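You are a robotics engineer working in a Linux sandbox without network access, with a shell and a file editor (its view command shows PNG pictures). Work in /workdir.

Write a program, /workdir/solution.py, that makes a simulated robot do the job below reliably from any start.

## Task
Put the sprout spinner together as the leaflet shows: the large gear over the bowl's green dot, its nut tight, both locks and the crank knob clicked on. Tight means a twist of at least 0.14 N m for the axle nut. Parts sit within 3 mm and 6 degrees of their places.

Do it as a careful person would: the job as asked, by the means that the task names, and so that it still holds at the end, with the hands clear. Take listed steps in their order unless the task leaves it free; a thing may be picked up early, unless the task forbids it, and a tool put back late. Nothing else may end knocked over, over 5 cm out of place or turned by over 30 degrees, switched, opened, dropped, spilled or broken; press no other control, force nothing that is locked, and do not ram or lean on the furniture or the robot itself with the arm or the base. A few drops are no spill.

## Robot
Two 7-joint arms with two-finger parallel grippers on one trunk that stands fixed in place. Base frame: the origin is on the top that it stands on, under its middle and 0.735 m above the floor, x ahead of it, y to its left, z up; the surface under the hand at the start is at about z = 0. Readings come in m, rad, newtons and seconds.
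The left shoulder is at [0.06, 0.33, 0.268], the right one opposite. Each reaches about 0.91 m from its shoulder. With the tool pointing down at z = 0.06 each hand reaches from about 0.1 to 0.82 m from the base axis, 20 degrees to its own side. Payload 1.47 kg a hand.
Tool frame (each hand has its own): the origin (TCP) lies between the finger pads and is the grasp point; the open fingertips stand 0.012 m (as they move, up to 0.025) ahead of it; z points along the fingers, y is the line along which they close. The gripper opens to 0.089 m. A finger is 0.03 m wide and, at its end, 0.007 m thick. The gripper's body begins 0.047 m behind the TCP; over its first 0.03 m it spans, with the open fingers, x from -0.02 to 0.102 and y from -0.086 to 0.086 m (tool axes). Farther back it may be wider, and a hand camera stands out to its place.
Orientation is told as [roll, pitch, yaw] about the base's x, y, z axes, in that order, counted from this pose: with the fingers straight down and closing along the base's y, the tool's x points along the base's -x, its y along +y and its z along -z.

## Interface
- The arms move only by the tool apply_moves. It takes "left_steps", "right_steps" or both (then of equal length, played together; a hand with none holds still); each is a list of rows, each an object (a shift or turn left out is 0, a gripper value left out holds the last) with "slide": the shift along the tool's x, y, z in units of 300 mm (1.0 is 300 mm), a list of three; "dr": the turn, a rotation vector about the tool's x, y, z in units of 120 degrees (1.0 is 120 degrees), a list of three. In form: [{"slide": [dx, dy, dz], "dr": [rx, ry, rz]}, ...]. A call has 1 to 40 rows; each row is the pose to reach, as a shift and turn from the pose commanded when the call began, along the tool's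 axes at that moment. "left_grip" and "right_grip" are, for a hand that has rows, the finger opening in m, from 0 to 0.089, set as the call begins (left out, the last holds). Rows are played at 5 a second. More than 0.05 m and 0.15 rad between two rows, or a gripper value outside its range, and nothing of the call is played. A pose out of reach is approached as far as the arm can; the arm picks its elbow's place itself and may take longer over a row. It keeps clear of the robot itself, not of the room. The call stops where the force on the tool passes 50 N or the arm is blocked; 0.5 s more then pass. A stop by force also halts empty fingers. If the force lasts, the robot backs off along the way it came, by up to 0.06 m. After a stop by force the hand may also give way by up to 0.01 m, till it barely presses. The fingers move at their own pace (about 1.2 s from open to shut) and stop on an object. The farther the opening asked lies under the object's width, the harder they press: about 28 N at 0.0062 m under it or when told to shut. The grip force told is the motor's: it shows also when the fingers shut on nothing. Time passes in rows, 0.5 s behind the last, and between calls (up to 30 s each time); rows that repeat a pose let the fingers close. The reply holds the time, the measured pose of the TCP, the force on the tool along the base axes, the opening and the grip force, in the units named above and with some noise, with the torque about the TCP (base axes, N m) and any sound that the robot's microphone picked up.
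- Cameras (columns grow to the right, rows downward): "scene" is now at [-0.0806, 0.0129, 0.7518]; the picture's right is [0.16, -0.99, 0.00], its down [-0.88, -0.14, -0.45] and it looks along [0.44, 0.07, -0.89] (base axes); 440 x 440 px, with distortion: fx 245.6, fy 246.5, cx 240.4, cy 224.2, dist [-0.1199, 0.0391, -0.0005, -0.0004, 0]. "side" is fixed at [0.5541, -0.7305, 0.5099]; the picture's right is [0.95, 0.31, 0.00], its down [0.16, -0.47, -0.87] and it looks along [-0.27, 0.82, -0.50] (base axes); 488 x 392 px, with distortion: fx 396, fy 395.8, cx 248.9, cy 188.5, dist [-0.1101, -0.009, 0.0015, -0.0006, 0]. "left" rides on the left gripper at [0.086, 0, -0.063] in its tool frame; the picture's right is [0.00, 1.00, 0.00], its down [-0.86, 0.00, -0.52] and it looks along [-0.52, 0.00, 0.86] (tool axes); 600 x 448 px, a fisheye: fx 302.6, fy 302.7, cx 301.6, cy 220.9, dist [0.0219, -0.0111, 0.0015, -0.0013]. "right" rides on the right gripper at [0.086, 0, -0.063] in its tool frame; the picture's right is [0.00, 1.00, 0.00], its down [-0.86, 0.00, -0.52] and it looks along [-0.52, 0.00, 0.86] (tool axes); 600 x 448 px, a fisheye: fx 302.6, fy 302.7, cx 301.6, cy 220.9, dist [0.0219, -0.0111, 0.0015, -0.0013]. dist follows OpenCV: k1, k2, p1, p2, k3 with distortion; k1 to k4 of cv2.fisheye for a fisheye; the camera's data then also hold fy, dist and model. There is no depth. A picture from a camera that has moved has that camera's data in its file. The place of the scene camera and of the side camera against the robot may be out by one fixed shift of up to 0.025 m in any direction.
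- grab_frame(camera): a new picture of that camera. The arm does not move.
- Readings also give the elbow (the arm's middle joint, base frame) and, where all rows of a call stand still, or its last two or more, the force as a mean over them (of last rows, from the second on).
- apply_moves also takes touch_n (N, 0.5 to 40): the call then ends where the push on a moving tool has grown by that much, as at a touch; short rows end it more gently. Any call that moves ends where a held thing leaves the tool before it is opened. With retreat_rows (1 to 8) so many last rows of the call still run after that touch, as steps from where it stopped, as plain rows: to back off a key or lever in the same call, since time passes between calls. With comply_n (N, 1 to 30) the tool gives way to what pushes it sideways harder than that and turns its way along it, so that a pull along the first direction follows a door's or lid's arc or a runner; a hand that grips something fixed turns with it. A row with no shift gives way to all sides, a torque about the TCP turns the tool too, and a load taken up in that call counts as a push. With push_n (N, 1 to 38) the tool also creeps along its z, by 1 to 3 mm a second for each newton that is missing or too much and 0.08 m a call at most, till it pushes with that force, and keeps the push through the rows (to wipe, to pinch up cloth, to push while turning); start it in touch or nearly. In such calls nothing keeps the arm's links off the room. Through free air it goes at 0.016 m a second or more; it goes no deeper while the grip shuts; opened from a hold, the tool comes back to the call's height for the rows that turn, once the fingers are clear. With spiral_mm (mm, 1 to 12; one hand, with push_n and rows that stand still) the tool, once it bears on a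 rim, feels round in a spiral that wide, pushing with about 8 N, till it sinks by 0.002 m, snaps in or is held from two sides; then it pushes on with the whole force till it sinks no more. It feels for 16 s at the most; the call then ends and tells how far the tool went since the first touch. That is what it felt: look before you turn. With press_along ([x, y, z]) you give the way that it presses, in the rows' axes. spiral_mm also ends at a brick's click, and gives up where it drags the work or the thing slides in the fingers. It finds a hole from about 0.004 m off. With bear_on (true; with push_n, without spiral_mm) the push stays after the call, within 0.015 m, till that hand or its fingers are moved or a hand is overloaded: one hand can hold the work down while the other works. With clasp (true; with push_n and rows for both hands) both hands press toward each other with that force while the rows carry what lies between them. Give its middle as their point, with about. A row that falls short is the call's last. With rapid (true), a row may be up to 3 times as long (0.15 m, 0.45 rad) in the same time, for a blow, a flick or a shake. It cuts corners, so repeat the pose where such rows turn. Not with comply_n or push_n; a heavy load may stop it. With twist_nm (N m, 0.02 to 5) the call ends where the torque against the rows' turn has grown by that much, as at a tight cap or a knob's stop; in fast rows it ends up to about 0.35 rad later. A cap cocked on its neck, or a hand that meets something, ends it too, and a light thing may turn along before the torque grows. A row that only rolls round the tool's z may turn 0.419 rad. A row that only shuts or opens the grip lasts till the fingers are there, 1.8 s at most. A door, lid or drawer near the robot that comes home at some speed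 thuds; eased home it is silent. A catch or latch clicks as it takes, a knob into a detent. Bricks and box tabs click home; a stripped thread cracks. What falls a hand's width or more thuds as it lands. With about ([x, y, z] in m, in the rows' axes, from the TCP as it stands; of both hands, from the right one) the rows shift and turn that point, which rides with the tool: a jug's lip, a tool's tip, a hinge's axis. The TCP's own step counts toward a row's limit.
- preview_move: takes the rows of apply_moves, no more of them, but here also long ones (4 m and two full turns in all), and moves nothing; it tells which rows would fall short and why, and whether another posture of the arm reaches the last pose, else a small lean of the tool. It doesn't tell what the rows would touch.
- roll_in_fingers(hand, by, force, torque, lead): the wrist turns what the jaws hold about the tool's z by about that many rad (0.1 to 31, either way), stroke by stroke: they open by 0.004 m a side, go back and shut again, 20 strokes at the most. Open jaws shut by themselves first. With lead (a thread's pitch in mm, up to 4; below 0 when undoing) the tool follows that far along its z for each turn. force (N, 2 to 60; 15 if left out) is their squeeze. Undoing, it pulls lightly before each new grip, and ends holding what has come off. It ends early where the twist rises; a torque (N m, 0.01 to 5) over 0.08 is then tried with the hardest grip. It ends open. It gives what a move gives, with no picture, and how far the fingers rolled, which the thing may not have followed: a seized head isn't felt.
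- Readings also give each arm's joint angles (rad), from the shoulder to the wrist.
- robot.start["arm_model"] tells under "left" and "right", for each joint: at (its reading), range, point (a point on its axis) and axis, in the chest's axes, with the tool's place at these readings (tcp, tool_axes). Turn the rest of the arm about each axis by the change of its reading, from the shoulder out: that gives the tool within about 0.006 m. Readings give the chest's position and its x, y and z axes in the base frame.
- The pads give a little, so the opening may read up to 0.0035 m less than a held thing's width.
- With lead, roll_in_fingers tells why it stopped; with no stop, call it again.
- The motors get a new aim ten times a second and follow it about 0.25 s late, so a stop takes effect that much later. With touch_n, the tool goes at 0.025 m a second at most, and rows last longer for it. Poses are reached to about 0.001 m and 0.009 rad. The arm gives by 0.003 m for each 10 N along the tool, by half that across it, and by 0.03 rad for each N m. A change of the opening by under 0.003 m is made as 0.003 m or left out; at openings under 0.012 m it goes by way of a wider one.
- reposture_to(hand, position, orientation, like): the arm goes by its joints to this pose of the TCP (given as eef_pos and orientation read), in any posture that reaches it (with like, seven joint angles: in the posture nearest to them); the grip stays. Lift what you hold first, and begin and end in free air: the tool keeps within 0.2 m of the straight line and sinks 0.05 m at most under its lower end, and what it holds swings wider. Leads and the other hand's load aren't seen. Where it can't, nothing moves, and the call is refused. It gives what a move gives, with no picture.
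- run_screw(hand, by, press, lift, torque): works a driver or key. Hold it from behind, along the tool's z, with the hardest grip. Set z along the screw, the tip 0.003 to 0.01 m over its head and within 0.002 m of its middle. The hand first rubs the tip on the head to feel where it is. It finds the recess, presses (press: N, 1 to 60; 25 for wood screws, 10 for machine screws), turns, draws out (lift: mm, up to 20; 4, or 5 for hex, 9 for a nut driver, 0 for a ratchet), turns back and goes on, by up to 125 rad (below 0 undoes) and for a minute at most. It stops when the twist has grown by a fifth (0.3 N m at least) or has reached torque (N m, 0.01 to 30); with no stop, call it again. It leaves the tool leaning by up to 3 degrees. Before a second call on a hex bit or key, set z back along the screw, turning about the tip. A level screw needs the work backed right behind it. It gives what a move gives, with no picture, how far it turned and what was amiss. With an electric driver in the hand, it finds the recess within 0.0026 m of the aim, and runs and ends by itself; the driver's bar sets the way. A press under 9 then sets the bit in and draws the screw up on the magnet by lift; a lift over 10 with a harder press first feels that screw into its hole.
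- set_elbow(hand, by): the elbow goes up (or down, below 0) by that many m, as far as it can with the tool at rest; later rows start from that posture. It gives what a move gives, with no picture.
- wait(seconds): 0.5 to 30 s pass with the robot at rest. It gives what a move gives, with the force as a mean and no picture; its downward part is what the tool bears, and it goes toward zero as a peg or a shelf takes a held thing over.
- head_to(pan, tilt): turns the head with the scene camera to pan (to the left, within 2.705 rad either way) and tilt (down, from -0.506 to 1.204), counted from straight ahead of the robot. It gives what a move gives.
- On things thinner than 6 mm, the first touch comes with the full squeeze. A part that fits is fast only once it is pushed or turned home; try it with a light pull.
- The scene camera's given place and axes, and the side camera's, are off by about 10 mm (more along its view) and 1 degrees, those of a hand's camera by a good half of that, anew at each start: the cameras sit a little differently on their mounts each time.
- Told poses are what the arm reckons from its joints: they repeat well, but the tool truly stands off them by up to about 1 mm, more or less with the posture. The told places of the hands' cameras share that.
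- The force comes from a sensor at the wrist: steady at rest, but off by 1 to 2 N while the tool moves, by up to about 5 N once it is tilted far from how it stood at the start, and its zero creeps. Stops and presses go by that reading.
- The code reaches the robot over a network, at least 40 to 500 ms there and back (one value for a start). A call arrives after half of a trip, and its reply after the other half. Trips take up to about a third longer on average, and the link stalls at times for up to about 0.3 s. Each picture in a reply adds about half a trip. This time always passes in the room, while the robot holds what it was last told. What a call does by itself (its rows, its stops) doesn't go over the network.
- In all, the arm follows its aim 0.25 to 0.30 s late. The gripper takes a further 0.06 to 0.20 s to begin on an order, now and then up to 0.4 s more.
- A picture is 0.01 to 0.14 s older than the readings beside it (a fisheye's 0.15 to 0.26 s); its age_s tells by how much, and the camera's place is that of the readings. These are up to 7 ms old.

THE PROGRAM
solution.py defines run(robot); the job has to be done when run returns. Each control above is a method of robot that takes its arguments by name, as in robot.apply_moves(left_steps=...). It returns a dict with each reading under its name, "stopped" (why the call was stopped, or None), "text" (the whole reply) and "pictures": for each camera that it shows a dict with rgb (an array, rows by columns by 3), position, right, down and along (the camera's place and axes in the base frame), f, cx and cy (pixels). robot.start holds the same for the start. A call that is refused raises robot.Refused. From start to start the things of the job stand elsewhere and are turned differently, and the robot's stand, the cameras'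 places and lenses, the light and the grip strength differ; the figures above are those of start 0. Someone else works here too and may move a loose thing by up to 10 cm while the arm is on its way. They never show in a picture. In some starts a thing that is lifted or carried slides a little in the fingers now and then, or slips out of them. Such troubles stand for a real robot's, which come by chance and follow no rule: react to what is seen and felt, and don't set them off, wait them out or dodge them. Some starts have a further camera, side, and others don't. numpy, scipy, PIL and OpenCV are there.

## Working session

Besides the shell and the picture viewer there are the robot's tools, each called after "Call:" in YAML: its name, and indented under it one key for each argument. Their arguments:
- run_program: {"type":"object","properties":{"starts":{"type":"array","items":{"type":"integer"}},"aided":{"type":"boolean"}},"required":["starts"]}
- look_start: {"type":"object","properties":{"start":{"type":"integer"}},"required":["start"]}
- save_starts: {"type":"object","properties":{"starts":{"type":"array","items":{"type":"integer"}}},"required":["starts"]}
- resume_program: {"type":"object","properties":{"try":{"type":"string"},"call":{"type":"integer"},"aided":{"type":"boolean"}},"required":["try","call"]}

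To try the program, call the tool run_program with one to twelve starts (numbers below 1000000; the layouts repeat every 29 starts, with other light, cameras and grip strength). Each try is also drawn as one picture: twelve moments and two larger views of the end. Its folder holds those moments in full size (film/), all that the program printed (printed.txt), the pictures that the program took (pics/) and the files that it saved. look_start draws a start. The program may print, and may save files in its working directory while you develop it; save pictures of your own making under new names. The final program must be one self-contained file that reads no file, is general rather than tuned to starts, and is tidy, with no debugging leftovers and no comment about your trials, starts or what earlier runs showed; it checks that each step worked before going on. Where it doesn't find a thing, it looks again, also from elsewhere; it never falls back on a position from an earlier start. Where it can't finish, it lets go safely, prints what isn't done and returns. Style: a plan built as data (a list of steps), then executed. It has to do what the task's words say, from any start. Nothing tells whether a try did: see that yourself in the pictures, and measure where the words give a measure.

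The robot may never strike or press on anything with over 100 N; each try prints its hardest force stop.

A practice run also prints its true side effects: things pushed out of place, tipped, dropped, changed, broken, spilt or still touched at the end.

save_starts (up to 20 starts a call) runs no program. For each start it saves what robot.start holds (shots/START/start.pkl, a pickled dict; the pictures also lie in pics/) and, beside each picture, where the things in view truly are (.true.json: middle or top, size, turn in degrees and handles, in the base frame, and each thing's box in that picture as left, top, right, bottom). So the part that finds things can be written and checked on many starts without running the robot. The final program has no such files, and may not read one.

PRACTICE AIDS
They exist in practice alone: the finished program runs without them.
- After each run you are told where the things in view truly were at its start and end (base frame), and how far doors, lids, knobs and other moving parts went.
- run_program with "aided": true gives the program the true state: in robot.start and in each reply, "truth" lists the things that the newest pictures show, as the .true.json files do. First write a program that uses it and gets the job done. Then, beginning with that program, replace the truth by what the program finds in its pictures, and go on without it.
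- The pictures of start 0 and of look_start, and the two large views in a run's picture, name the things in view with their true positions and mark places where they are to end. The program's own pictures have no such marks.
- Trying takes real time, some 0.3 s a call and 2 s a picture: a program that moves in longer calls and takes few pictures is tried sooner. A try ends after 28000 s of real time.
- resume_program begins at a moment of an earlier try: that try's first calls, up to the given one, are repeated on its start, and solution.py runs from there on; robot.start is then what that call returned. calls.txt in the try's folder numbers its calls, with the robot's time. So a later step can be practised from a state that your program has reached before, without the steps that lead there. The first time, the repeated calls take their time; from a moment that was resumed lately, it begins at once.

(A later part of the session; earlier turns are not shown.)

```bash
cd /workdir; cat dev/src/60_room.py dev/src/70_motion.py dev/src/90_plan.py
```

```text
# ---------------------------------------------------------------- the room

CELL = 0.01
CORNER = np.array([-0.5, -1.2, 0])
GROUND = np.moveaxis(np.indices((140, 240, 1))[..., 0], 0, -1) * CELL + CORNER
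WORK_STRIP = GROUND[(abs(GROUND[..., 0] - 0.3) < 0.2) & (abs(GROUND[..., 1]) < 0.7)]
ROBOT_HALF_WIDTH = 0.465
TALLEST = 0.29
OUTSKIRTS = 0.515
FAR = 0.08

FLANGE = Kind('flange', 'white', (rod(0, 14, 67),))
POLE = Kind('pole', 'black', (rod(0, 130, 50), rod(50, 130, 1, core=(110, 28)), rod(130, 800, 35, 120, at=(-20, 0))))
POLE_BALLS = np.array([(0, 0, z, 50) for z in range(10, 400, 40)] + [(x, 0, 90, 48) for x in (-90, -45, 45, 90)]) * MM


def cell_of(points):
    return (points - CORNER) / CELL


def bare_ground(view, things):
    """For each cell of the ground, whether the view has it in sight, and whether it shows table or a known thing.

    Once the boards are known, their colour counts for nothing elsewhere.
    """
    known = sum(view.silhouette(thing.kind.solids + thing.kind.metal, thing.pose, 6) for thing in things) > 0
    bare, uv = view.colour('wood' if any(thing.kind is BOARD for thing in things) else 'bare'), view.project(GROUND)
    seen = sample(view.seen, uv) > 0.99
    return seen, seen & (sample(np.maximum(bare, known), uv) > 0.4)


def main_patches(mask):
    patches, _ = ndimage.label(mask)
    sizes = np.bincount(patches.ravel())
    return mask & (sizes > 0.2 * sizes[1:].max(initial=0))[patches]


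class Room:
    """What stands on and round the table besides the known things, carved out along the lines of sight to bare table.

    Nothing is carved off what stands on the far side, which may lean over as a leaflet does. Walls are taken to rise
    wherever the table ends, and get a wider berth where the elbows are. The first chart is rough, and each later one
    adds to the last.
    """

    def __init__(self, views, things, earlier=None):
        self.rough = earlier is None
        seen, bare = zip(*(bare_ground(view, things) for view in views))
        table = ndimage.binary_opening(ndimage.binary_closing(2 * np.sum(bare, 0) > np.sum(seen, 0)), iterations=2)
        self.table = main_patches(table & (GROUND[..., 0] > 0.05))
        if not self.table.any():
            raise Trouble('the table is not in view')
        raised = ndimage.binary_opening(~self.table & (GROUND[..., 0] > 0.14), np.ones((5, 5)))
        heights = TALLEST * ndimage.binary_dilation(raised, mask=~self.table, iterations=3)
        for view, mask in zip(views, bare):
            landings = (mask & self.table).astype(np.float32)
            for z in np.arange(0.02, min(TALLEST, view.eye[2] - 0.05), 0.02):
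                landing = view.eye + (GROUND + z * Z - view.eye) * view.eye[2] / (view.eye[2] - z)
                clear = (sample(landings, cell_of(landing)[..., 1::-1]) > 0.99) & (GROUND[..., 0] < OUTSKIRTS)
                heights = np.where(clear, np.minimum(heights, z), heights)
        heights = ndimage.grey_closing(ndimage.grey_opening(heights, 2), 3)
        self.heights = np.where(self.within_walls(0.04 if self.rough else 0.01), heights, 1.0)
        if earlier and not earlier.rough:
            self.table, self.heights = self.table | earlier.table, np.minimum(self.heights, earlier.heights)
        levels = np.arange(0, TALLEST + 0.2, CELL)
        free = (self.heights[..., None] <= levels) & (self.within_walls(0.04)[..., None] | (levels < TALLEST))
        self.field = (ndimage.distance_transform_edt(free) - 0.5) * CELL

    def within_walls(self, margin):
        x, y = GROUND[..., 0], GROUND[..., 1]
        corners = cv2.convexHull(np.int32(np.argwhere(self.table)[:, ::-1]))
        hull = cv2.fillConvexPoly(np.zeros(x.shape, np.uint8), corners, 1)
        hull[x[:, 0] < 0.35] = hull[abs(x[:, 0] - 0.25) < 0.1].any(0)
        return (cv2.erode(hull, disk(margin / CELL)) > 0) | (abs(y) < ROBOT_HALF_WIDTH) & (x < 0.5)

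    def distance(self, points):
        return ndimage.map_coordinates(self.field, np.moveaxis(cell_of(points), -1, 0), order=1, mode='nearest')

    def admits(self, kind, place):
        """False where a part would be in or behind something on the far side, and can only be a picture of one."""
        return place[0] - kind.radius / 2 < OUTSKIRTS or self.distance(place[None])[0] > 0.01
# ---------------------------------------------------------------- moving the arms

ROW_STEP, ROW_SWING = 0.04, 0.11
GOOD_CLEARANCE, LEAST_CLEARANCE = 0.025, 0.01
SEARCH_LINES = (0.33, 0.2, 0.42)


def apart(a, b):
    """The least distance between two sets of balls."""
    between = length(a[..., :, None, :3] - b[..., None, :, :3]) - a[..., :, None, 3] - b[..., None, :, 3]
    return between.min((-1, -2))


def tightness(clearance, least, good):
    """A cost from 0 at a good clearance to 1 at the least that will do, and infinite below that."""
    return np.where(clearance < least, np.inf, ramp(clearance, good, least))


def screened(options, *tests):
    """The sum of the costs that the tests give, each test seeing only the options that are still possible."""
    cost = np.zeros(len(options))
    for test in tests:
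        possible = np.isfinite(cost)
        if possible.any():
            cost[possible] += test(options[possible])
    return cost


def joint_path(stops):
    return np.concatenate([np.linspace(a, b, math.ceil(abs(b - a).max() / 0.04), endpoint=False)
                           for a, b in zip(stops, stops[1:])] + [stops[-1:]])


class Link:
    """The robot's controls, its latest readings, and how many parts it has heard click on and not pop off again."""

    def __init__(self, robot):
        self.robot, self.reading, self.clicks = robot, robot.start, 0

    def call(self, control, **arguments):
        try:
            reply = getattr(self.robot, control)(**arguments)
        except self.robot.Refused as refusal:
            raise Blocked(f'{control} was refused: {refusal}') from refusal
        if control != 'grab_frame':
            self.reading = reply
        sounds = ' '.join(re.findall(r'heard:(.*)', reply['text']))
        self.clicks = max(self.clicks + bool(re.search('snap|click', sounds)) - ('pop' in sounds), 0)
        return reply


class Arm:
    """One arm with its gripper and camera.

    `load` is the thing it holds, by which `band`; `hold` is that thing's pose in the tool, and `grip` the tool pose
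    on it that was planned. The fingers are `engaged` from their last approach to a part till they have drawn back.
    `dead_ends` are postures that the arm did not get to.
    """

    def __init__(self, name, link):
        start = link.reading
        self.name, self.link = name, link
        self.chain = Chain(start['arm_model'][name], start['chest position'], start['chest axes'])
        self.base = self.chain.shoulder * [1, 1, 0]
        self.camera = Camera()
        self.lens = inverse(self.tool) @ told_frame(start['pictures'][name])
        self.load = self.band = self.hold = self.grip = None
        self.engaged, self.force_at_rest, self.dead_ends = False, 0.0, []

    def read(self, what):
        return np.array(self.link.reading[f'{self.name}_{what}'])

    @property
    def q(self):
        return self.read('joint angles')

    @property
    def gap(self):
        return float(np.clip(self.read('finger_gap'), 0, WIDEST))

    @property
    def tool(self):
        turned = Rotation.from_euler('xyz', self.read('orientation')).as_matrix()
        return pose(turned @ FINGERS_DOWN, self.read('eef_pos') + self.camera.offset)

    def hand(self):
        """Balls that fill the hand and what it holds, in the tool frame."""
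        held = [moved_balls(self.hold, self.load.kind.skin[::3])] if self.load else []
        return np.concatenate([hand_balls(self.gap)] + held)

    def bulk(self, q):
        """A few balls that fill the whole arm and what it holds."""
        held = [[*carry(self.hold, self.load.kind.middle), self.load.kind.extent]] if self.load else []
        hand = moved_balls(self.chain.forward(q), np.array([*HAND_BULK, *held]))
        return np.concatenate([*self.chain.balls(q), hand], -2)

    def command(self, control, **arguments):
        reply = self.link.call(control, **arguments)
        if self.load:
            thing, thing.pose = self.load, self.tool @ self.hold
            if self.gap < self.band.shut - 5 * MM:
                self.load, thing.pose, thing.fallen = None, shift(-thing.bottom * Z) @ thing.pose, True
                raise Trouble(f'the {thing.kind.name} slipped out of the fingers')
        return reply

    def play(self, poses, grip=None, **options):
        """Takes the tool through the poses, a row for each."""
        if grip is not None:
            options[f'{self.name}_grip'] = float(grip)
        ways = [untwist(inverse(self.tool) @ T).round(6) for T in poses]
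        rows = [{'slide': (way[:3] / 0.3).tolist(), 'dr': (way[3:] / (120 * DEG)).tolist()} for way in ways]
        return self.command('apply_moves', **{f'{self.name}_steps': rows}, **options)

    def go(self, target, step=ROW_STEP, swing=ROW_SWING, rest=1, **options):
        """Moves the tool in a straight line. The elbow drifts meanwhile, so this is for short ways."""
        return self.play(line(self.tool, target, step, swing) + [target] * rest, **options)

    def settle(self, target):
        """Takes up what the tool is still off a pose, and notes the force reading in free air."""
        for _ in range(2):
            if self.miss(target) > 0.6 * MM:
                self.go(target)
        self.force_at_rest = self.read('contact_force')[2]

    def feel_to(self, target, step, force):
        """Moves straight to a pose in rows of a given length, and tells whether a touch ended the move."""
        poses = line(self.tool, target, step, 0.02) + [target]
        return any(self.play(poses[i:i + 40], touch_n=force)['stopped'] for i in range(0, len(poses), 40))

    def press(self, force, poses=None, lean=np.zeros(3), **options):
        """Pushes downward with a force, on the spot or while going through some poses."""
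        return self.play(poses or [self.tool] * 6, push_n=float(np.clip(force + self.force_at_rest, 1, 38)),
                         press_along=(unit(lean - Z) @ self.tool[:3, :3]).tolist(), **options)

    def reposture(self, q, target):
        """Has the robot take the arm to a posture in one go, and tells whether it agreed to."""
        position = place_of(target) - self.camera.offset
        try:
            reply = self.command('reposture_to', hand=self.name, position=position.tolist(),
                                 orientation=euler_angles(target[:3, :3] @ FINGERS_DOWN), like=q.tolist())
        except Blocked:
            return False
        if reply['stopped'] or self.miss(target) > 8 * MM:
            raise Blocked(f'the {self.name} arm was stopped on its way: {reply["stopped"]}')
        if abs(self.q - q)[3:].max() > 0.8:
            raise Blocked(f'the {self.name} arm took another posture than it was asked to')
        return True

    def swing_to(self, q, target, halvings=4):
        """Moves the joints evenly to a posture, in shorter legs where the tool would stray far or the robot refuses."""
        tcp, leg = place_of(self.chain.forward(np.linspace(self.q, q, 9))), abs(q - self.q).max()
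        bulge, sag = length(tcp - np.linspace(tcp[0], tcp[-1], 9)).max(), min(tcp[[0, -1], 2]) - tcp[:, 2].min()
        direct = bulge < 0.12 and sag < 0.03 and leg < math.pi
        if direct and self.reposture(q, target):
            return
        if direct and leg < 1 or not halvings:
            raise Blocked(f'the robot finds no way for the {self.name} arm')
        halfway = (self.q + q) / 2
        self.swing_to(halfway, self.chain.forward(halfway), halvings - 1)
        self.swing_to(q, target, halvings - 1)

    def follow(self, stops, target=None):
        for q in stops[1:-1]:
            if min(abs(q - self.q).max(), abs(q - stops[-1]).max()) > 0.03:
                self.dead_ends.append(q)
                self.swing_to(q, self.chain.forward(q))
                self.dead_ends.pop()
        self.swing_to(stops[-1], self.chain.forward(stops[-1]) if target is None else target)

    def miss(self, target):
        """How far the tool stands off a pose, a turn counting by what it does 0.05 m away."""
        way = untwist(inverse(self.tool) @ target)
        return length(way[:3]) + 0.05 * length(way[3:])

    def set_fingers(self, gap):
        return self.play([self.tool], grip=gap)

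    def facing(self, target, distance, azimuth, pitch):
        """The tool poses that put the target in the middle of the hand camera's picture."""
        R = turn(Z, azimuth) @ turn(Y, pitch) @ FINGERS_DOWN
        return pose(R, target - R @ carry(self.lens, distance * Z)).reshape(-1, 4, 4)

    def raised(self, q, height):
        tool = self.chain.forward(q)
        above = q if tool[2, 3] >= height else self.chain.posture(shift(Z * (height - tool[2, 3])) @ tool)
        return above if above is not None and abs(above - q).max() < 1.5 else None

    def resting(self, azimuth, radius, height, like):
        """A posture with the fingers down and the last joint as in `like`."""
        q = self.chain.posture(pose(turn(Z, math.pi) @ FINGERS_DOWN, self.base + radius * X + height * Z))
        return np.r_[q[0] + azimuth * self.chain.axis[0, 2], q[1:6], like[6]]

    def routes(self, goal):
        """Lists of postures that lead to the goal, the plainest first."""
        start, middle = self.q, (self.q + goal) / 2
        ends = [angle_about(Z, X, place_of(self.chain.forward(q)) - self.base) for q in (start, goal)]
        detours = [[]] + [[self.resting(np.mean(ends), *via, middle)] for via in ((0.42, 0.3), (0.32, 0.36))]
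        detours += [[self.resting(azimuth, *via, q) for azimuth, q in zip(ends, (start, goal))]
                    for via in ((0.42, 0.3), (0.55, 0.33), (0.3, 0.3))]
        for detour in detours:
            for leave, arrive in ((0, 0), (0.18, 0), (0, 0.18), (0.18, 0.18), (0.25, 0.25), (0.33, 0.33)):
                stops = [start, self.raised(start, leave), *detour, self.raised(goal, arrive), goal]
                if all(q is not None and all(abs(q - dead).max() > 0.05 for dead in self.dead_ends)
                       for q in stops[1:-1]):
                    yield stops


class Workspace:
    """Both arms and all that they must keep clear of."""

    def __init__(self, robot):
        self.link = Link(robot)
        self.arms = [Arm(name, self.link) for name in ('left', 'right')]
        self.fixtures = [Thing(POLE, pose())] + [Thing(FLANGE, shift(arm.base)) for arm in self.arms]
        self.columns = np.concatenate([arm.chain.column for arm in self.arms])
        self.keep_out = np.concatenate([arm.chain.keep_out for arm in self.arms])
        self.boards, self.parts, self.room = [], [], None
        self.mounted, self.overview, self.setbacks, self.empty_places = [], [], [], []
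        self.start_balls, self.dice = self.robot_balls(), np.random.default_rng(0)
        self.search_lines, self.failures = itertools.cycle(SEARCH_LINES), 0

    def tightness(self, clearance, least, good):
        """As the function of that name, but making do with less room the more often the present step has failed."""
        return tightness(clearance, least * max(0.8 ** self.failures, 0.4), good)

    @property
    def loose(self):
        return [thing for thing in self.parts if thing not in self.mounted]

    @property
    def clicks_wanted(self):
        return sum(thing.kind in CLICKING for thing in self.mounted)

    def mounted_part(self, kind):
        return next(thing for thing in self.mounted if thing.kind is kind)

    def on_spinner(self, thing):
        return bool(self.mounted) and thing.middle[2] > 0.03 and (
            length((thing.middle - self.mounted[0].middle)[:2]) < 0.115)

    def other(self, arm):
        return self.arms[arm is self.arms[0]]

    def robot_balls(self):
        return np.concatenate([self.columns, POLE_BALLS] + [group for arm in self.arms for group in (
            [[*arm.base, 0.06]], *arm.chain.balls(arm.q), moved_balls(arm.tool, hand_balls(arm.gap)))])

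    def clearance(self, balls, ignore=(), far=FAR):
        """How far sets of balls stay from the table and all that stands on it, up to `far`."""
        points, radii = balls[..., :3].reshape(-1, 3), balls[..., 3].ravel()
        distance, reach = np.minimum(points[:, 2], self.room.distance(points)), radii.max() + far
        low, high = points.min(0) - reach, points.max(0) + reach
        for thing in self.fixtures + self.boards + self.parts:
            lowest, highest = thing.box
            if thing not in ignore and (lowest < high).all() and (highest > low).all():
                near = np.flatnonzero(points[:, 2] - radii < highest[2] + far)
                near = near[length(points[near] - np.clip(points[near], lowest, highest)) < radii[near] + far]
                local = carry(inverse(thing.pose), points[near])
                distance[near] = np.minimum(distance[near], thing.kind.distance(local))
        return np.minimum((distance - radii).reshape(balls.shape[:-1]).min(-1), far)

    def arm_clearance(self, arm, q, gap):
        """How far an arm stays from the room, from both columns and from itself.

        The robot keeps its fingers out of a wider zone round the columns, whose edge counts as the least clearance.
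        """
        (inner, outer), tool = arm.chain.balls(q), arm.chain.forward(q)
        hand, fingers = moved_balls(tool, hand_balls(gap)[::2]), moved_balls(tool, finger_balls(gap))
        other = self.other(arm).chain
        shoulder = np.r_[other.column, [[*other.shoulder, 0.08]]]
        return np.min([self.clearance(outer, [arm.load]), apart(outer, shoulder), apart(hand, shoulder),
                       apart(hand, arm.chain.column), apart(hand, inner),
                       apart(fingers, self.keep_out) + LEAST_CLEARANCE], 0)

    def posture_clearance(self, arm, q):
        hand = moved_balls(arm.chain.forward(q), arm.hand())
        return np.minimum(self.clearance(hand, [arm.load]), self.arm_clearance(arm, q, arm.gap))

    def route_clearance(self, arm, stops, avoid=None):
        """The least clearance along a route, leaving aside the stretches that just lead out of a tight end."""
        path = joint_path(stops)
        clearance = self.posture_clearance(arm, path)
        if avoid is not None:
            clearance = np.minimum(clearance, apart(arm.bulk(path), avoid))
        tcp = place_of(arm.chain.forward(path))
        eased = np.min([clearance[end] - 2 * MM + 0.15 * length(tcp - tcp[end]) for end in (0, -1)], 0)
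        return clearance[clearance < eased].min(initial=FAR)

    def free_routes(self, arm, goal, avoid=None):
        """The plain routes with good clearance, then those with just enough, and then roundabout ones."""
        tight = []
        for stops in arm.routes(goal):
            clearance = self.route_clearance(arm, stops, avoid)
            if clearance > GOOD_CLEARANCE:
                yield stops
            elif clearance > LEAST_CLEARANCE:
                tight.append((-clearance, len(tight), stops))
        yield from (stops for _, _, stops in sorted(tight))
        exits = [self.ways_out(arm, q, avoid) for q in (arm.q, goal)]
        detours = [[arm.q, *vias, goal] for vias in itertools.product(*exits)]
        for stops in sorted(detours, key=lambda stops: abs(np.diff(stops, axis=0)).max(1).sum())[:80]:
            if self.route_clearance(arm, stops, avoid) > LEAST_CLEARANCE:
                yield stops

    def ways_out(self, arm, end, avoid):
        """Some roomy postures ahead of the robot, picked at random, that a given one leads to."""
        spread = np.linspace(0.15, 1.2, 300)[:, None] * [1, 1, 0, 1, 1, 1, 0.5]
        q = end + spread * self.dice.normal(size=spread.shape)
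        ahead = (q[:, 0] < max(end[0], 1.5)) & (q[:, 1] > -1.25) & (place_of(arm.chain.forward(q))[:, 0] > 0)
        q = q[np.isfinite(arm.chain.strain(q)) & ahead]
        q = q[self.posture_clearance(arm, q) > 0.045]
        return [via for via in q[::1 + len(q) // 40] if self.route_clearance(arm, [end, via], avoid) > LEAST_CLEARANCE]

    def make_way(self, idle, swept):
        """Parks the idle arm where the working one, sweeping through these balls, will not come."""
        if apart(idle.bulk(idle.q), swept) > 0.04:
            return True
        working, side = self.other(idle), np.sign(idle.base[1])
        spots = [idle.resting(side * azimuth * DEG, radius, height, idle.q) for azimuth in range(-30, 110, 15)
                 for radius, height in ((0.3, 0.36), (0.42, 0.36), (0.3, 0.55))]
        spots = np.array([q for q in (*spots, idle.raised(idle.q, 0.4)) if q is not None])
        room = apart(idle.bulk(spots), swept)
        merit = np.minimum(room, 0.2) - 0.04 * abs(spots - idle.q).max(1)
        good = np.flatnonzero((room > 5 * MM) & (self.posture_clearance(idle, spots) > GOOD_CLEARANCE))
        for q in spots[good[np.argsort(-merit[good])][:4]]:
            for stops in self.free_routes(idle, q, working.bulk(working.q)):
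                idle.follow(stops)
                return True
        return False

    def travel(self, arm, target, then=()):
        """Takes an arm to a tool pose, with room to go on to the poses `then`. A pose that it fails at is noted."""
        self.setbacks.append((arm, target))
        goal, *onward = arm.chain.postures(np.array([target, *then]))
        if not np.isfinite([goal, *onward]).all():
            raise Blocked(f'the {arm.name} arm does not reach there')
        for stops in itertools.islice(self.free_routes(arm, goal), 4):
            swept = arm.bulk(np.array([*joint_path(stops)[::3], goal, *onward])).reshape(-1, 4)
            if self.make_way(self.other(arm), swept):
                arm.follow(stops, target)
                self.setbacks.pop()
                return
        raise Blocked(f'the {arm.name} arm has no free way')

    def misgivings(self, arm, tools):
        """A cost for tool poses that resemble those at which the arm has failed."""
        cost = np.zeros(len(tools))
        for _, failed in filter(lambda setback: setback[0] is arm, self.setbacks):
            off = tools - failed
            cost += 3 * np.exp(-(length(place_of(off)) / 0.1) ** 2 - (off[:, :3, :3] ** 2).sum((1, 2)))
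        return cost

    def effort(self, arm, tools):
        """A cost for bringing the arm to each of these tool poses; infinite where it cannot be there."""
        def posture_cost(q):
            cramp = self.tightness(self.posture_clearance(arm, q), LEAST_CLEARANCE, 0.04)
            return 0.25 * abs(q - arm.q).max(1) + 2 * cramp

        return screened(arm.chain.postures(tools), arm.chain.strain, posture_cost)

    def reach_best(self, options, then=lambda tool: []):
        """Takes an arm to the cheapest that it can get to of some tool poses, given as (arm, poses, costs)."""
        choices = [(arm, tools, costs + self.effort(arm, tools)) for arm, tools, costs in options]
        for _ in range(4):
            ranked = [(arm, tools, costs + self.misgivings(arm, tools)) for arm, tools, costs in choices]
            arm, tools, costs = min(ranked, key=lambda choice: choice[2].min())
            if np.isfinite(costs.min()):
                with contextlib.suppress(Blocked):
                    self.travel(arm, tools[costs.argmin()], then(tools[costs.argmin()]))
                    return arm
        raise Blocked('no arm gets to where it is needed')

    def open_hand(self, arm):
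        """Opens the fingers wide, unless a thing or the robot itself is in their way."""
        fingers = moved_balls(arm.tool, finger_balls(WIDEST))
        if arm.gap < WIDEST - 2 * MM and self.clearance(fingers) > 2 * MM and apart(fingers, self.keep_out) > 0:
            arm.set_fingers(WIDEST)

    def snap(self, arm):
        picture = self.link.call('grab_frame', camera=arm.name)['pictures'][arm.name]
        return View(picture, arm.camera, self.robot_balls())
# ---------------------------------------------------------------- the plan

ATTEMPTS = 10


@dataclass(frozen=True)
class Step:
    text: str
    action: object
    arguments: tuple = ()


def fitting(text, *seat, **more):
    return Step(text, mount, (Seat(*seat, **more),))


NUT_SEAT = Seat(NUT, LID, AXLE, (135, 115, 111), screw_tight, sweep=NUT_SWEEP, travel=6.5)
PLAN = [
    Step('look over the table', first_look),
    Step('calibrate the hand cameras', calibrate_cameras),
    Step('find the bowl and its green dot', find_green_dot),
    fitting('basket onto the centre pin', BASKET, BOWL, (0, 0), (120, 24, 10), rest),
    fitting('drive disc onto the basket', DISC, BOWL, (0, 0), (120, 71, 64), rest),
    fitting('lid on, its axle over the green dot', LID, BOWL, (0, 0), (130, 110, 85.6), rest),
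    fitting('click the first lock on', LOCK, LID, EARS[0], (125, 103, 92), click, travel=1.5),
    fitting('click the second lock on', LOCK, LID, EARS[1], (125, 103, 92), click, travel=1.5),
    Step('slide the spinner out if it stands too close for turning the nut', bring_within_reach, (NUT_SEAT,)),
    fitting('small gear onto the shaft', SMALL_GEAR, LID, (0, 0), (132, 110, 90), rest, sweep=35),
    fitting('large gear onto the axle', LARGE_GEAR, LID, AXLE, (135, 115, 90), rest, sweep=8),
    Step('screw the nut tight', mount, (NUT_SEAT,)),
    fitting('click the knob onto the crank pin', KNOB, LARGE_GEAR, CRANK, (155, 111, 99.5), click, travel=1.5),
    Step('take the hands clear', withdraw),
]


def carry_out(space, step):
    """Tries a step, clearing up after each failure and searching for what is lost. Tells whether it was done."""
    for space.failures in range(ATTEMPTS):
        try:
            recover(space)
            search_table(space)
            step.action(space, *step.arguments)
            return True
        except Exception as trouble:
            print(f'{step.text}: {trouble}')
    return False


def run(robot):
    space = Workspace(robot)
    for index, step in enumerate(PLAN):
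        if not carry_out(space, step):
            give_up(space)
            print('Not done:', '; '.join(step.text for step in PLAN[index:]))
            return
    print('The spinner is put together.')
```

```bash
cd /workdir; cat dev/src/80_looking.py dev/src/30_parts.py
```

```text
# ---------------------------------------------------------------- looking

TABLE_LOW, TABLE_HIGH = np.array([-0.06, -1.05]), np.array([0.66, 1.05])
SURE, LIKELY, PLAUSIBLE = 0.42, 0.33, 0.27
STRAIGHT_DOWN = 0.54
SEARCH_RADIUS = 0.13
END_TESTS = {LOCK: hole_evidence, LARGE_GEAR: pin_evidence}


def from_above(directions):
    return 2 * ramp(directions[:, 2], 0.99, 0.8) + 3 * ramp(directions[:, 2], 0.8, 0.5)


def from_aside(views, point, elevation=52 * DEG):
    """A cost for directions of view that prefers a slant and a new side."""
    def cost(directions):
        nearest = np.max([directions @ unit(view.eye - point) for view in views], 0)
        stale = ramp(nearest, math.cos(40 * DEG), math.cos(15 * DEG))
        return 3 * abs(np.arcsin(directions[:, 2]) - elevation) + 6 * stale
    return cost


def from_near(direction):
    return lambda directions: 8 * (1 - directions @ unit(direction))


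def facing_wall(outward):
    return lambda directions: 20 * ramp(directions @ outward, 0.55, 0.05)


def look_at(space, point, distance, preference, thing=None):
    """A picture of a point from whichever free hand gets one most easily, with a `preference` for where from."""
    options = []
    for arm, farther in itertools.product([arm for arm in space.arms if not arm.load], (0, 0.05, 0.11, 0.17)):
        tools = arm.facing(point, distance + farther, circle(18)[:, None], STRAIGHT_DOWN + 0.27 * np.arange(-3, 3))
        directions = unit(place_of(tools @ arm.lens) - point)
        sight = point + directions[:, None] * np.linspace(0.03, distance, 12)[:, None]
        sight = np.concatenate([sight, np.zeros(sight.shape[:-1] + (1,))], -1)
        free = np.minimum(space.clearance(sight, [thing]), apart(sight, space.columns))
        whim = min(space.failures, 3) * space.dice.random(len(tools))
        options.append((arm, tools, preference(directions) + 15 * farther + 3 * ramp(free, 0.012, 0) + whim))
    arm = space.reach_best(options)
    space.open_hand(arm)
    return space.snap(arm)


def view_of(space, thing, view):
    """The view less all that may hide the thing: parts mounted after it, and whatever is nearer to the camera."""
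    view = view.up_to(thing.middle, thing.kind.radius)
    below = (space.mounted if space.on_spinner(thing) else []) + [thing]
    below = below[:below.index(thing) + 1]
    hiders = [other for other in space.parts if other not in below and (
        other in space.mounted and thing in space.mounted
        or length(other.middle - view.eye) < length(thing.middle - view.eye))]
    bowl = next((other for other in below if other.kind is BOWL), None)
    return view.without(hiders, bowl if bowl is not thing and thing.middle[2] < BOWL.height + 0.01 else None)


def look_twice(space, thing):
    """A picture of a thing from above and one from aside."""
    distance = 0.15 + 0.6 * thing.kind.radius
    views = [look_at(space, thing.middle, distance, from_above, thing)]
    return views + [look_at(space, thing.middle, distance, from_aside(views, thing.middle), thing)]


def photograph_table(space):
    """Overlapping pictures of the whole table from the hands, along a line ahead of the robot, each time another."""
    ahead, span, views = next(space.search_lines), GROUND[space.room.table][:, 1], []
    for aside in (0.42, 0.2, 0, -0.2, -0.42):
        point = np.array([ahead, (span.min() + span.max()) / 2 + aside, 0])
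        azimuths = (np.arange(-40, 41, 20) + np.array([[0], [180]])).reshape(-1, 1) * DEG
        options = [(arm, arm.facing(point, 0.44, azimuths, np.array([0.4, STRAIGHT_DOWN])), 0) for arm in space.arms]
        with contextlib.suppress(Blocked):
            views.append(space.snap(space.reach_best(options)))
            views[-1].learn_cast(WORK_STRIP)
    if len(views) < 3:
        raise Trouble('the hands get too few pictures of the table')
    return views


def nearest_views(views, point):
    around = point + 0.03 * heading(circle(8))
    return sorted(views, key=lambda view: length(view.eye - point) + 1 - view.sees(around).mean())


def promise(space, kind, place):
    """From 0 to 1: less for a place inside something else, behind the arms, or where a close look found nothing."""
    looks = sum(length((place - empty)[:2]) < 0.03 for empty in space.empty_places)
    free = ramp(space.room.distance(place[None])[0], -0.012, 0.025) if kind.small else 1
    return space.room.admits(kind, place) * free * ramp(place[0], 0, 0.06) * 0.25 ** looks


def take_stock(space, kind):
    """Lists one more loose part of a kind, at a rough pose, if one shows in the pictures of the whole table."""
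    views = [view.without(space.parts) for view in space.overview]
    candidates = sorted([(likeness * promise(space, kind, place), place) for likeness, place in
                         sightings(kind, views, TABLE_LOW, TABLE_HIGH)[:12]], key=lambda candidate: -candidate[0])
    best, best_merit = None, 0.015
    for likeness, place in candidates[:4 if kind.small else 8]:
        if likeness * 0.8 > best_merit:
            nearest = nearest_views(views, place)[:1]
            found = recognise(kind, place, nearest, space.boards)
            if kind is BOWL:  # It is sought before the cameras are calibrated, when it may seem too high or too low.
                found = refine(kind, found.pose, nearest, slack(3, 6, 0, 10))
                found.pose[2, 3] = 0
            merit = likeness * found.quality ** 0.7 * (kind.small or kind.colour != 'white' or found.quality > 0.24)
            if merit > best_merit:
                best, best_merit = found, merit
    if best:
        space.parts.append(Thing(kind, best.pose))


def chart_table(space):
    """Finds the boards and the missing parts in the pictures of the whole table, and charts what else stands there."""
    missing = list(PARTS)
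    for thing in space.parts:
        missing.remove(thing.kind)
    space.boards = space.boards or find_boards(space.overview, TABLE_LOW, TABLE_HIGH)
    for kind in [kind for kind in missing if not kind.small]:
        take_stock(space, kind)
    space.room = Room(space.overview, space.parts + space.boards, space.room)
    for kind in [kind for kind in missing if kind.small]:
        take_stock(space, kind)


def search_table(space):
    """Strikes off the loose parts that have no tries left, and looks over the table if any part is missing."""
    for thing in space.loose:
        if thing.tries <= 0:
            space.parts.remove(thing)
            space.empty_places += [thing.middle] * (not thing.certain)
    if space.room and not space.room.rough and len(space.parts) < len(PARTS):
        space.overview = photograph_table(space)
        chart_table(space)


def first_look(space):
    """Charts the room from the pictures at the start, and then the table from the hands."""
    cameras = {arm.name: arm.camera for arm in space.arms}
    views = [View(picture, cameras.get(name) or Camera(), space.start_balls)
             for name, picture in space.link.robot.start['pictures'].items()]
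    for view in views:
        view.learn_cast(WORK_STRIP)
    space.room = Room(views, [])
    for arm in space.arms:
        arm.set_fingers(WIDEST)
    space.overview = photograph_table(space)
    chart_table(space)


def calibrate(space, arm, bowl):
    """Learns how a hand's camera sits on its mount, from pictures of the bowl taken while the hand turns above it."""
    out = (bowl.middle - arm.base) * [1, 1, 0]
    place = arm.base + unit(out) * np.clip(length(out), 0.3, 0.6) + 0.215 * Z
    azimuths = angle_about(Z, X, -out) + np.array([-2.3, -0.77, 0.77, 2.3]) * np.sign(arm.q[6] or 1)
    stops = [pose(turn(Z, azimuth + np.array([0, -0.2, 0.2])) @ FINGERS_DOWN, place) for azimuth in azimuths]
    views = []
    for tools in stops + [arm.facing(place_of(bowl.pose) + BOWL.height * Z, 0.17, circle(12), STRAIGHT_DOWN)]:
        with contextlib.suppress(Blocked):
            views.append(space.snap(space.reach_best([(arm, tools, 0)])))
    far = [view for view in space.overview if view.camera is arm.camera]
    for group, reaches in ((views, (16, 12, 8, 6, 5)), (views + far, (3, 2, 2, 1.5))):
        bowl.pose = fit(BOWL, bowl.pose, group, slack(8, 0, 0, 5), reaches, camera=arm.camera).pose
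        for view in views + far:
            view.mask_robot()
    if len(views) < 3 or min(fit(BOWL, bowl.pose, [view], slack(0.5), (2, 2)).quality for view in views) < PLAUSIBLE:
        arm.camera.mount = pose()
        raise Lost(bowl, f'the {arm.name} camera does not show it where it was')
    return place_of(fit(BOWL, bowl.pose, views, slack(8, 0, 0, 5), FINE).pose)


def calibrate_cameras(space):
    """Calibrates both hands, shifts their told places till they agree on the bowl, and charts the table anew."""
    bowl = next_part(space, BOWL)
    places = np.array([calibrate(space, arm, bowl) for arm in space.arms])
    if length(places[0] - places[1]) > 6 * MM:
        raise Lost(bowl, 'the hands do not agree on where it is')
    for arm, place in zip(space.arms, places):
        arm.camera.offset = places.mean(0) - place
    space.parts, space.boards = [bowl], []
    chart_table(space)


def next_part(space, kind, near=np.zeros(3)):
    """The loose part of a kind nearest to a place. One that is not on the table may have fallen into the spinner."""
    if not any(thing.kind is kind for thing in space.loose):
        if not space.mounted:
            raise Trouble(f'the {kind.name} is not in sight')
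        space.parts.append(Thing(kind, shift(0.05 * Z) @ space.mounted[0].pose, fallen=True))
    return min([thing for thing in space.loose if thing.kind is kind], key=lambda thing: length(thing.middle - near))


def fits_nearby(space, thing, views):
    """Fits of a loose part: where it was last seen, anywhere near on the table, and then in or on the spinner."""
    kind, middle = thing.kind, thing.middle
    if thing.bottom > 3 * BOARD_TOP or space.on_spinner(thing):
        yield refine(kind, thing.pose, [view_of(space, thing, view) for view in views], slack(3, 4, 8, 10))
    others = [other for other in space.parts if other is not thing]
    table = [view.without([other for other in others if other.kind is kind
                           or length(other.middle - view.eye) < length(middle - view.eye)]) for view in views]
    level = min(middle[2], BOARD_TOP + kind.extent) + 3 * MM if kind.height < 0.05 else None
    places = [place for _, place in sightings(kind, table, middle - SEARCH_RADIUS, middle + SEARCH_RADIUS, level)[:3]]
    places.sort(key=lambda place: length(place - middle))
    if not places or length((places[0] - middle)[:2]) > 5 * MM:
        places.insert(0, middle)
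    for place in places:
        yield recognise(kind, place, table, space.boards)
    if len(views) > 1 and space.mounted and length((middle - space.mounted[0].middle)[:2]) < 0.1 + SEARCH_RADIUS:
        hiders = [other for other in others if other.kind is kind or other not in space.mounted]
        yield recognise_aloft(kind, space.mounted[0].middle, [view.without(hiders) for view in views])


def best_nearby(space, thing, views):
    """The first sure fit of a loose part or, failing one, the best."""
    best = Fit(thing.pose)
    for found in fits_nearby(space, thing, views):
        if found.quality > best.quality and space.room.admits(thing.kind, carry(found.pose, thing.kind.middle)):
            best = found
        if best.quality > SURE:
            break
    return best


def check_neighbours(space, thing, views):
    """Brings the poses of the loose parts round a thing up to date."""
    for other in space.loose:
        if other is not thing and length(other.middle - thing.middle) < 0.2:
            showing = [view for view in views if view_of(space, other, view).sees(other.middle)[0]]
            if showing and max(coverage(other.kind, other.pose, view) for view in showing) < 0.3:
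                found = best_nearby(space, other, showing)
                if found.quality > SURE:
                    other.pose = found.pose


def locate(space, thing):
    """Sets a loose part's pose from close pictures, looking from farther off while it does not show."""
    kind, distance = thing.kind, 0.15 + 0.6 * thing.kind.radius
    needed = PLAUSIBLE if kind.colour == 'black' or space.failures > 3 else LIKELY
    for wider in (0.14 * thing.fallen, 0.1, 0):
        views = []
        for _ in range(2):
            preference = from_aside(views, thing.middle) if views else from_above
            views.append(look_at(space, thing.middle, distance + wider, preference, thing))
            found = best_nearby(space, thing, views)
            if found.quality > PLAUSIBLE:
                thing.pose, wider = found.pose, 0
        thing.fallen = False
        if found.quality > needed and all(
                fit(kind, thing.pose, [view_of(space, thing, view)], slack(0.5, 0.5), (2, 2)).quality > 0.18
                for view in views):
            thing.certain = found.quality > SURE
            check_neighbours(space, thing, views)
            return tell_ends_apart(space, thing, views) if kind in END_TESTS else None
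    raise Lost(thing, 'it is not where it was seen')


def tell_ends_apart(space, thing, views):
    """Turns a part's pose end for end if its ends show the other way round, looking along it while in doubt."""
    kind = thing.kind
    for _ in range(3):
        showing = [view_of(space, thing, view) for view in views]
        evidence = END_TESTS[kind](kind, thing.pose, showing)
        if evidence < -0.4:
            over = turned_over(kind, thing.pose)
            thing.pose = turned_to_marks(kind, over, showing) if kind.marks else over
        if abs(evidence) > 0.4:
            return
        axis, fresh = axis_of(thing.pose), from_aside(views, thing.middle, 40 * DEG)
        views.append(look_at(space, thing.middle, 0.15, lambda d: fresh(d) + 8 * (1 - abs(d @ axis)), thing))
    raise Trouble(f'the ends of the {kind.name} cannot be told apart')


def dot_place(T):
    """Where a pose of the bowl has the green dot, and the way that its wall faces there."""
    return carry(T, GREEN_DOT), unit(-T[:3, 1] - 0.18 * Z)


def dot_evidence(space, bowl, T, view):
    """Up to 1 where a view shows the green dot where this pose of the bowl has it, down to -1 where it shows none."""
    spot, outward = dot_place(T)
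    view = view.without([thing for thing in space.parts if thing is not bowl and dot(thing.middle - spot, outward) > 0])
    patch = carry(T, GREEN_DOT + np.array(list(itertools.product(range(-6, 7, 2), [0], range(-6, 7, 2)))) * MM)
    green = ramp((sample(view.colour('green'), view.project(patch)) > 0.5).mean(), 0.02, 0.2)
    facing = unit(view.eye - spot) @ outward
    return view.sees(patch).all() * (green * ramp(facing, 0, 0.1) - (1 - green) * ramp(facing, 0.1, 0.4))


def find_green_dot(space):
    """Finds the bowl, with its pose turned so that the green dot is where GREEN_DOT says."""
    bowl = next_part(space, BOWL)
    locate(space, bowl)
    near, far = sorted([bowl.pose, bowl.pose @ spin(Z, math.pi)], key=lambda T: carry(T, GREEN_DOT)[0])
    evidence = 0
    for T, sign in ((near, 1), (far, -1)):
        spot, outward = dot_place(T)
        view = look_at(space, spot, 0.18, facing_wall(outward), bowl)
        if fit(BOWL, T, [view], slack(1, 0, 0, 1), FINE).quality < 0.2:
            raise Trouble('the bowl is not where it was seen')
        evidence += sign * dot_evidence(space, bowl, T, view)
        if evidence > 0.6:
            break
    if abs(evidence) < 0.6:
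        raise Trouble('the green dot does not show on either side of the bowl')
    bowl.pose, space.mounted = near if evidence > 0 else far, [bowl]
# ---------------------------------------------------------------- the parts

@dataclass(frozen=True)
class Ring:
    """A level circular edge, in millimetres, notched to some `depth` if it has `teeth`."""
    z: float
    r: float
    at: tuple = (0, 0)
    teeth: int = 0
    depth: float = 0

    @property
    def centre(self):
        return np.array([*self.at, self.z]) * MM

    def outline(self):
        """Points on the edge, and the stretch of edge that each stands for."""
        if self.teeth:
            angles = (np.arange(self.teeth)[:, None] + [-0.35, -0.25, -0.1, 0.1, 0.25, 0.35]).ravel() / self.teeth
            radii = self.r - self.depth * np.tile([1, 0.55, 0, 0, 0.55, 1], self.teeth)
        else:
            angles = np.linspace(0, 1, 4 * math.ceil(2 + 1.5 * math.sqrt(self.r)), endpoint=False)
            radii = np.full(len(angles), self.r)
        corners = self.centre + radii[:, None] * heading(2 * math.pi * angles) * MM
        stretches = np.roll(corners, -1, 0) - corners
        return corners + stretches / 2 * bool(self.teeth), stretches


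@dataclass(frozen=True)
class Band:
    """The stretch of a part that the fingers close on, and by how much wider they come to it, in millimetres.

    On one that stands off the part's axis they close along the line to that axis.
    """
    z: tuple
    width: float
    at: tuple = (0, 0)
    play: float = 12

    @property
    def shut(self):
        return self.width * MM

    @property
    def ajar(self):
        return min(self.shut + self.play * MM, WIDEST)


@dataclass(frozen=True, eq=False)
class Kind:
    """The shape of a part, upright as in the finished spinner, with the origin in the middle of its foot.

    It is held by the first of its `bands` if that can be done. `marks` are spots of another colour (x, y, z, radius)
    that tell which way the part is turned. `lying` are the tilts, in degrees, at which it can rest aslant. Set down at
    the first tilt of `toppling`, it settles at the second.
    """
    name: str
    colour: str
    solids: tuple
    bands: tuple = ()
    rings: tuple = ()
    metal: tuple = ()
    marks: tuple = ()
    lying: tuple = ()
    toppling: tuple = (180, 180)
    eared: bool = False

    def skin(self):
        """Points on the part's edges, as balls without a size."""
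        points = np.concatenate([s.rims[0].reshape(-1, 3) for s in self.solids + self.metal])
        return np.c_[points, np.zeros(len(points))]

    def height(self):
        return max(s.z[1] for s in self.solids) * MM

    def middle(self):
        return Z * self.height / 2

    def radius(self):
        return max(max(s.r) for s in self.solids) * MM

    def extent(self):
        return length(self.skin[:, :3] - self.middle).max()

    @property
    def small(self):
        return self.radius < 0.02

    @property
    def wide(self):
        return self.radius > 0.05

    @property
    def teeth(self):
        return max([ring.teeth for ring in self.rings], default=0)

    def distance(self, points):
        return np.min([s.distance(points) for s in self.solids + self.metal], 0)

    def shows(self, points, eye):
        """Which points on the part the part itself does not hide from the eye."""
        sight = points + np.array([2.5, 5, 9, 14, 22])[:, None, None] * MM * unit(eye - points)
        return np.all([solid.distance(sight) > -0.4 * MM for solid in self.solids], (0, 1))


EARS = ((92, 0), (-92, 0))
AXLE = (0, -48)
CRANK = (25, 0)
CRANK_PIN = Band((8, 21), 6.9, CRANK, play=4.2)
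GREEN_DOT = np.array([0, -72, 44]) * MM
BOWL_MOUTH = rod(85, 85.5, 73)

BOWL = Kind('bowl', 'white',
            (rod(0, 85.5, 64, 79, wall=5.3), *[rod(79.5, 85.5, 0.5, at=(x, 0), core=(12, 11)) for x in (-90, 90)]),
            rings=(Ring(85.5, 79), Ring(85.5, 73.7)),
            metal=tuple(rod(85.5, 103, 3.75, at=ear) for ear in EARS), eared=True)
BASKET = Kind('basket', 'green', (rod(0, 60, 56, 67, wall=4), rod(0, 4, 56), rod(0, 20, 8.8), rod(20, 26, 4.3)),
              bands=(Band((5, 20), 17.6),), rings=(Ring(60, 67), Ring(60, 63.3), Ring(20, 9)))
DISC = Kind('drive disc', 'white', (rod(6, 10, 67), rod(0, 6, 60), rod(10, 20, 7.5)),
            bands=(Band((22, 46), 9.4),), rings=(Ring(9.8, 67), Ring(45.8, 4.7)), metal=(rod(20, 46, 4.6),))
LID = Kind('lid', 'blue',
           (rod(0, 2.4, 79), rod(2.4, 4, 79, 77.6), rod(4, 29, 1, at=(0, 33), core=(24, 5)),
            *[rod(0, 4, 11, at=ear) for ear in EARS], rod(0, 4, 0.5, core=(88, 8.5))),
           bands=(Band((6, 29), 12, at=(0, 33)),), rings=(Ring(4, 5.5), *[Ring(4, 4.7, ear) for ear in EARS]),
           metal=(rod(4, 17.5, 5, at=AXLE), rod(17.5, 29, 3.4, at=AXLE)), marks=((*AXLE, 19, 4.5),), eared=True)
LOCK = Kind('lock', 'red', (rod(0, 18, 9), rod(18, 20, 9, 7.3)),
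            bands=(Band((0, 18), 18),), lying=(90,), toppling=(115, 90),
            rings=(Ring(18, 9), Ring(20, 7.3), Ring(0, 9), Ring(0, 4.5)))
SMALL_GEAR = Kind('small gear', 'yellow', (rod(0, 8, 14.5), rod(8, 19, 9.4)),
                  bands=(Band((8, 19), 18.8), Band((0, 8), 29)), lying=(112,), toppling=(45, 0),
                  rings=(Ring(19, 9.4), Ring(19, 4.5), Ring(0, 5), *[Ring(z, 15, teeth=10, depth=5.4) for z in (0, 8)]))
LARGE_GEAR = Kind('large gear', 'orange', (rod(0, 8, 37), rod(8, 14, 11)),
                  bands=(CRANK_PIN, Band((0, 8), 74.4)), lying=(-168.5, 90), toppling=(72, 0),
                  rings=(Ring(14, 11), Ring(14, 5), Ring(0, 5.5),
                         *[Ring(z, 37.3, teeth=28, depth=5.2) for z in (0, 8)]),
                  metal=(rod(8, 21, 3.4, at=CRANK),), marks=((*CRANK, 10, 2.8), (*CRANK, 21, 3)))
NUT = Kind('nut', 'white', (rod(12, 24.3, 12.3), rod(24.3, 26, 12.3, 11), rod(0, 12, 6.75)),
           bands=(Band((12, 24.3), 24.8),), lying=(90, 65), toppling=(115, 90),
           rings=(Ring(24.3, 12.3), Ring(12, 12.3), Ring(0, 6.75), Ring(0, 3.6)))
KNOB = Kind('knob', 'black', (rod(0, 10, 6.75), rod(10, 28, 6.75, 9.3), rod(28, 39, 9.3, 9.5), rod(39, 44, 9.5, 6.5)),
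            bands=(Band((25, 40), 19), Band((0, 10), 13.5)), lying=(90,), toppling=(115, 90))
PARTS = (BOWL, BASKET, LID, LARGE_GEAR, DISC, SMALL_GEAR, LOCK, LOCK, NUT, KNOB)
CLICKING = (LOCK, KNOB)


@dataclass(eq=False)
class Thing:
    """A part or a fixture at its pose.

    The pose of a part that has `fallen` is only a guess, and a close look has made sure of one that is `certain`. One
    with no `tries` left is searched for anew.
    """
    kind: Kind
    pose: np.ndarray
    fallen: bool = False
    certain: bool = False
    tries: int = 3

    @property
    def middle(self):
        return carry(self.pose, self.kind.middle)

    @property
    def box(self):
        points = carry(self.pose, self.kind.skin[:, :3])
        return points.min(0), points.max(0)

    @property
    def bottom(self):
        return self.box[0][2]
```

View /workdir/runs/040_start215/film.png

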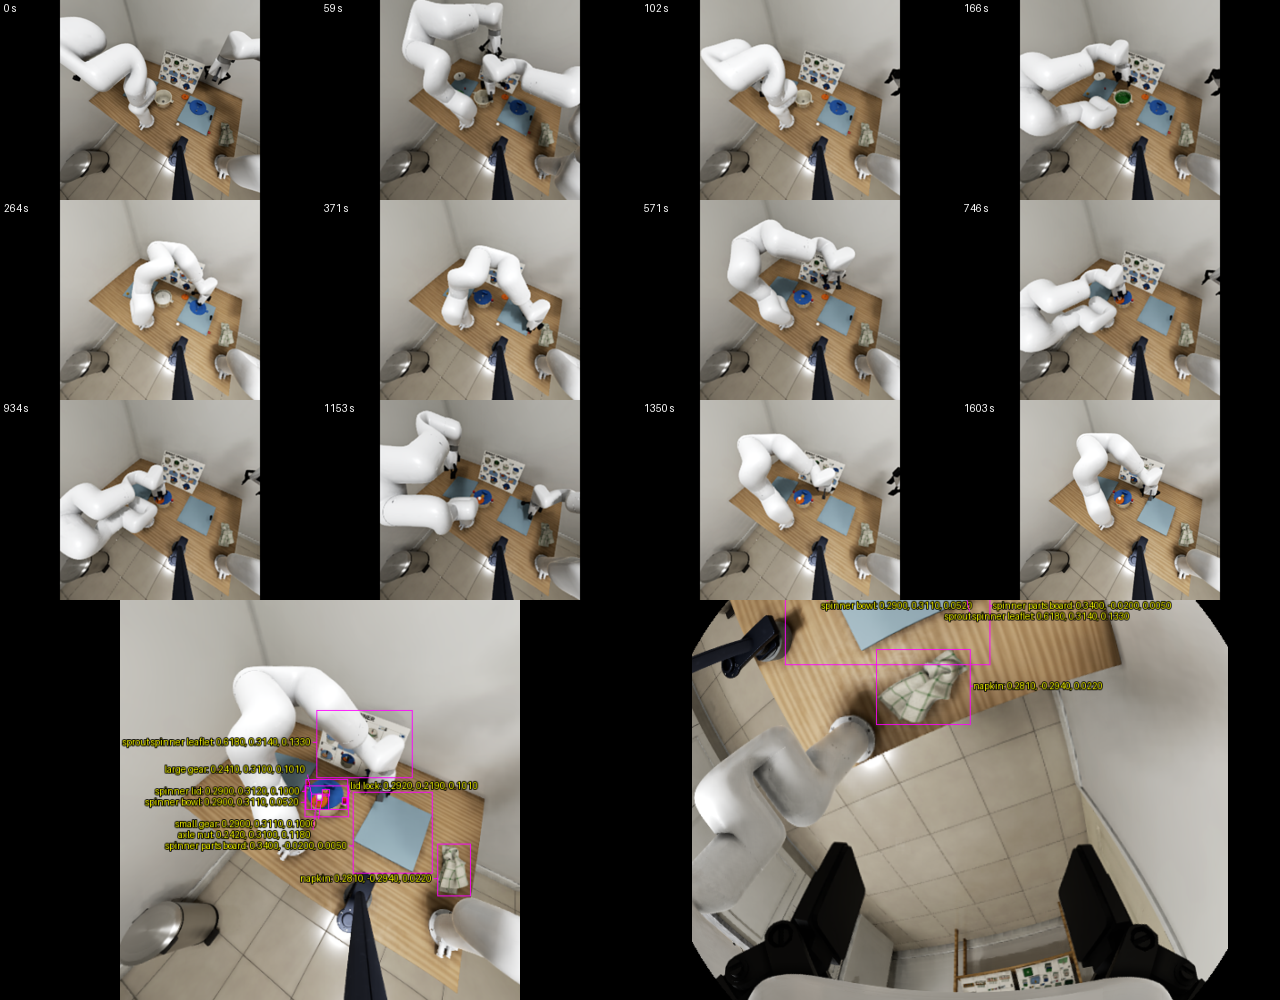

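```bash
cd /workdir; grep -n "" runs/040_start215/calls.txt | awk 'NR>1' | cut -c1-260 | sed -n '1,3p'; wc -l runs/040_start215/calls.txt; awk '{print}' runs/040_start215/calls.txt | cut -c1-240 | awk '$0 ~ /./' | tail -190 | head -90; ls runs/040_start215 runs/040_start215/pics | head -30
```

```text
2:2 2.1 s apply_moves
3:3 3.2 s reposture_to
4:4 5.6 s reposture_to
730 runs/040_start215/calls.txt
541 1235.7 s reposture_to
542 1237.5 s reposture_to
543 1239.3 s reposture_to
544 1239.5 s grab_frame
545 1245.3 s reposture_to
546 1245.5 s grab_frame
547 1250.2 s reposture_to
548 1250.3 s grab_frame
549 1252.0 s reposture_to
550 1252.2 s grab_frame
551 1254.8 s reposture_to
552 1256.2 s reposture_to
553 1256.4 s grab_frame
554 1259.0 s reposture_to
555 1259.2 s grab_frame
556 1260.9 s reposture_to
557 1263.3 s reposture_to
558 1263.4 s grab_frame
559 1269.7 s reposture_to
560 1269.9 s grab_frame
561 1271.7 s reposture_to
562 1271.8 s grab_frame
563 1275.1 s reposture_to
564 1275.3 s grab_frame
565 1282.0 s reposture_to
566 1282.1 s grab_frame
567 1284.6 s reposture_to
568 1286.2 s reposture_to
569 1287.8 s reposture_to
570 1287.9 s grab_frame
571 1291.6 s reposture_to
572 1294.8 s reposture_to
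573 1297.9 s reposture_to
574 1299.1 s reposture_to
575 1299.2 s grab_frame
576 1302.0 s reposture_to
577 1304.4 s reposture_to
578 1304.6 s grab_frame
579 1309.9 s reposture_to
580 1312.0 s reposture_to
581 1312.2 s grab_frame
582 1313.9 s reposture_to
583 1314.0 s grab_frame
584 1316.4 s reposture_to
585 1316.6 s grab_frame
586 1318.4 s reposture_to
587 1318.6 s grab_frame
588 1321.1 s reposture_to
589 1323.4 s reposture_to
590 1323.6 s grab_frame
591 1326.9 s reposture_to
592 1329.4 s reposture_to
593 1329.6 s grab_frame
594 1331.8 s reposture_to
595 1333.7 s reposture_to
596 1336.3 s reposture_to
597 1337.9 s reposture_to
598 1338.0 s grab_frame
599 1341.2 s reposture_to
600 1343.0 s reposture_to
601 1344.8 s reposture_to
602 1345.8 s reposture_to
603 1348.5 s reposture_to
604 1349.8 s reposture_to
605 1350.0 s grab_frame
606 1354.2 s reposture_to
607 1357.0 s reposture_to
608 1359.6 s reposture_to
609 1361.6 s reposture_to
610 1361.8 s grab_frame
611 1364.8 s reposture_to
612 1366.7 s reposture_to
613 1369.6 s reposture_to
614 1371.8 s reposture_to
615 1372.0 s grab_frame
616 1375.1 s reposture_to
617 1377.4 s reposture_to
618 1378.4 s reposture_to
619 1380.5 s reposture_to
620 1382.5 s reposture_to
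621 1383.6 s reposture_to
622 1383.8 s grab_frame
623 1387.9 s reposture_to
624 1389.7 s reposture_to
625 1391.0 s reposture_to
626 1394.0 s reposture_to
627 1396.4 s reposture_to
628 1396.6 s grab_frame
629 1401.2 s reposture_to
630 1403.0 s reposture_to
runs/040_start215:
calls.txt
film
film.png
pics
printed.txt
solution.py

runs/040_start215/pics:
000_left.json
000_left.png
000_right.json
000_right.png
000_scene.json
000_scene.png
000_side.json
000_side.png
006_left.json
006_left.png
008_left.json
008_left.png
010_left.json
010_left.png
014_right.json
014_right.png
016_right.json
016_right.png
020_left.json
020_left.png
023_left.json
```

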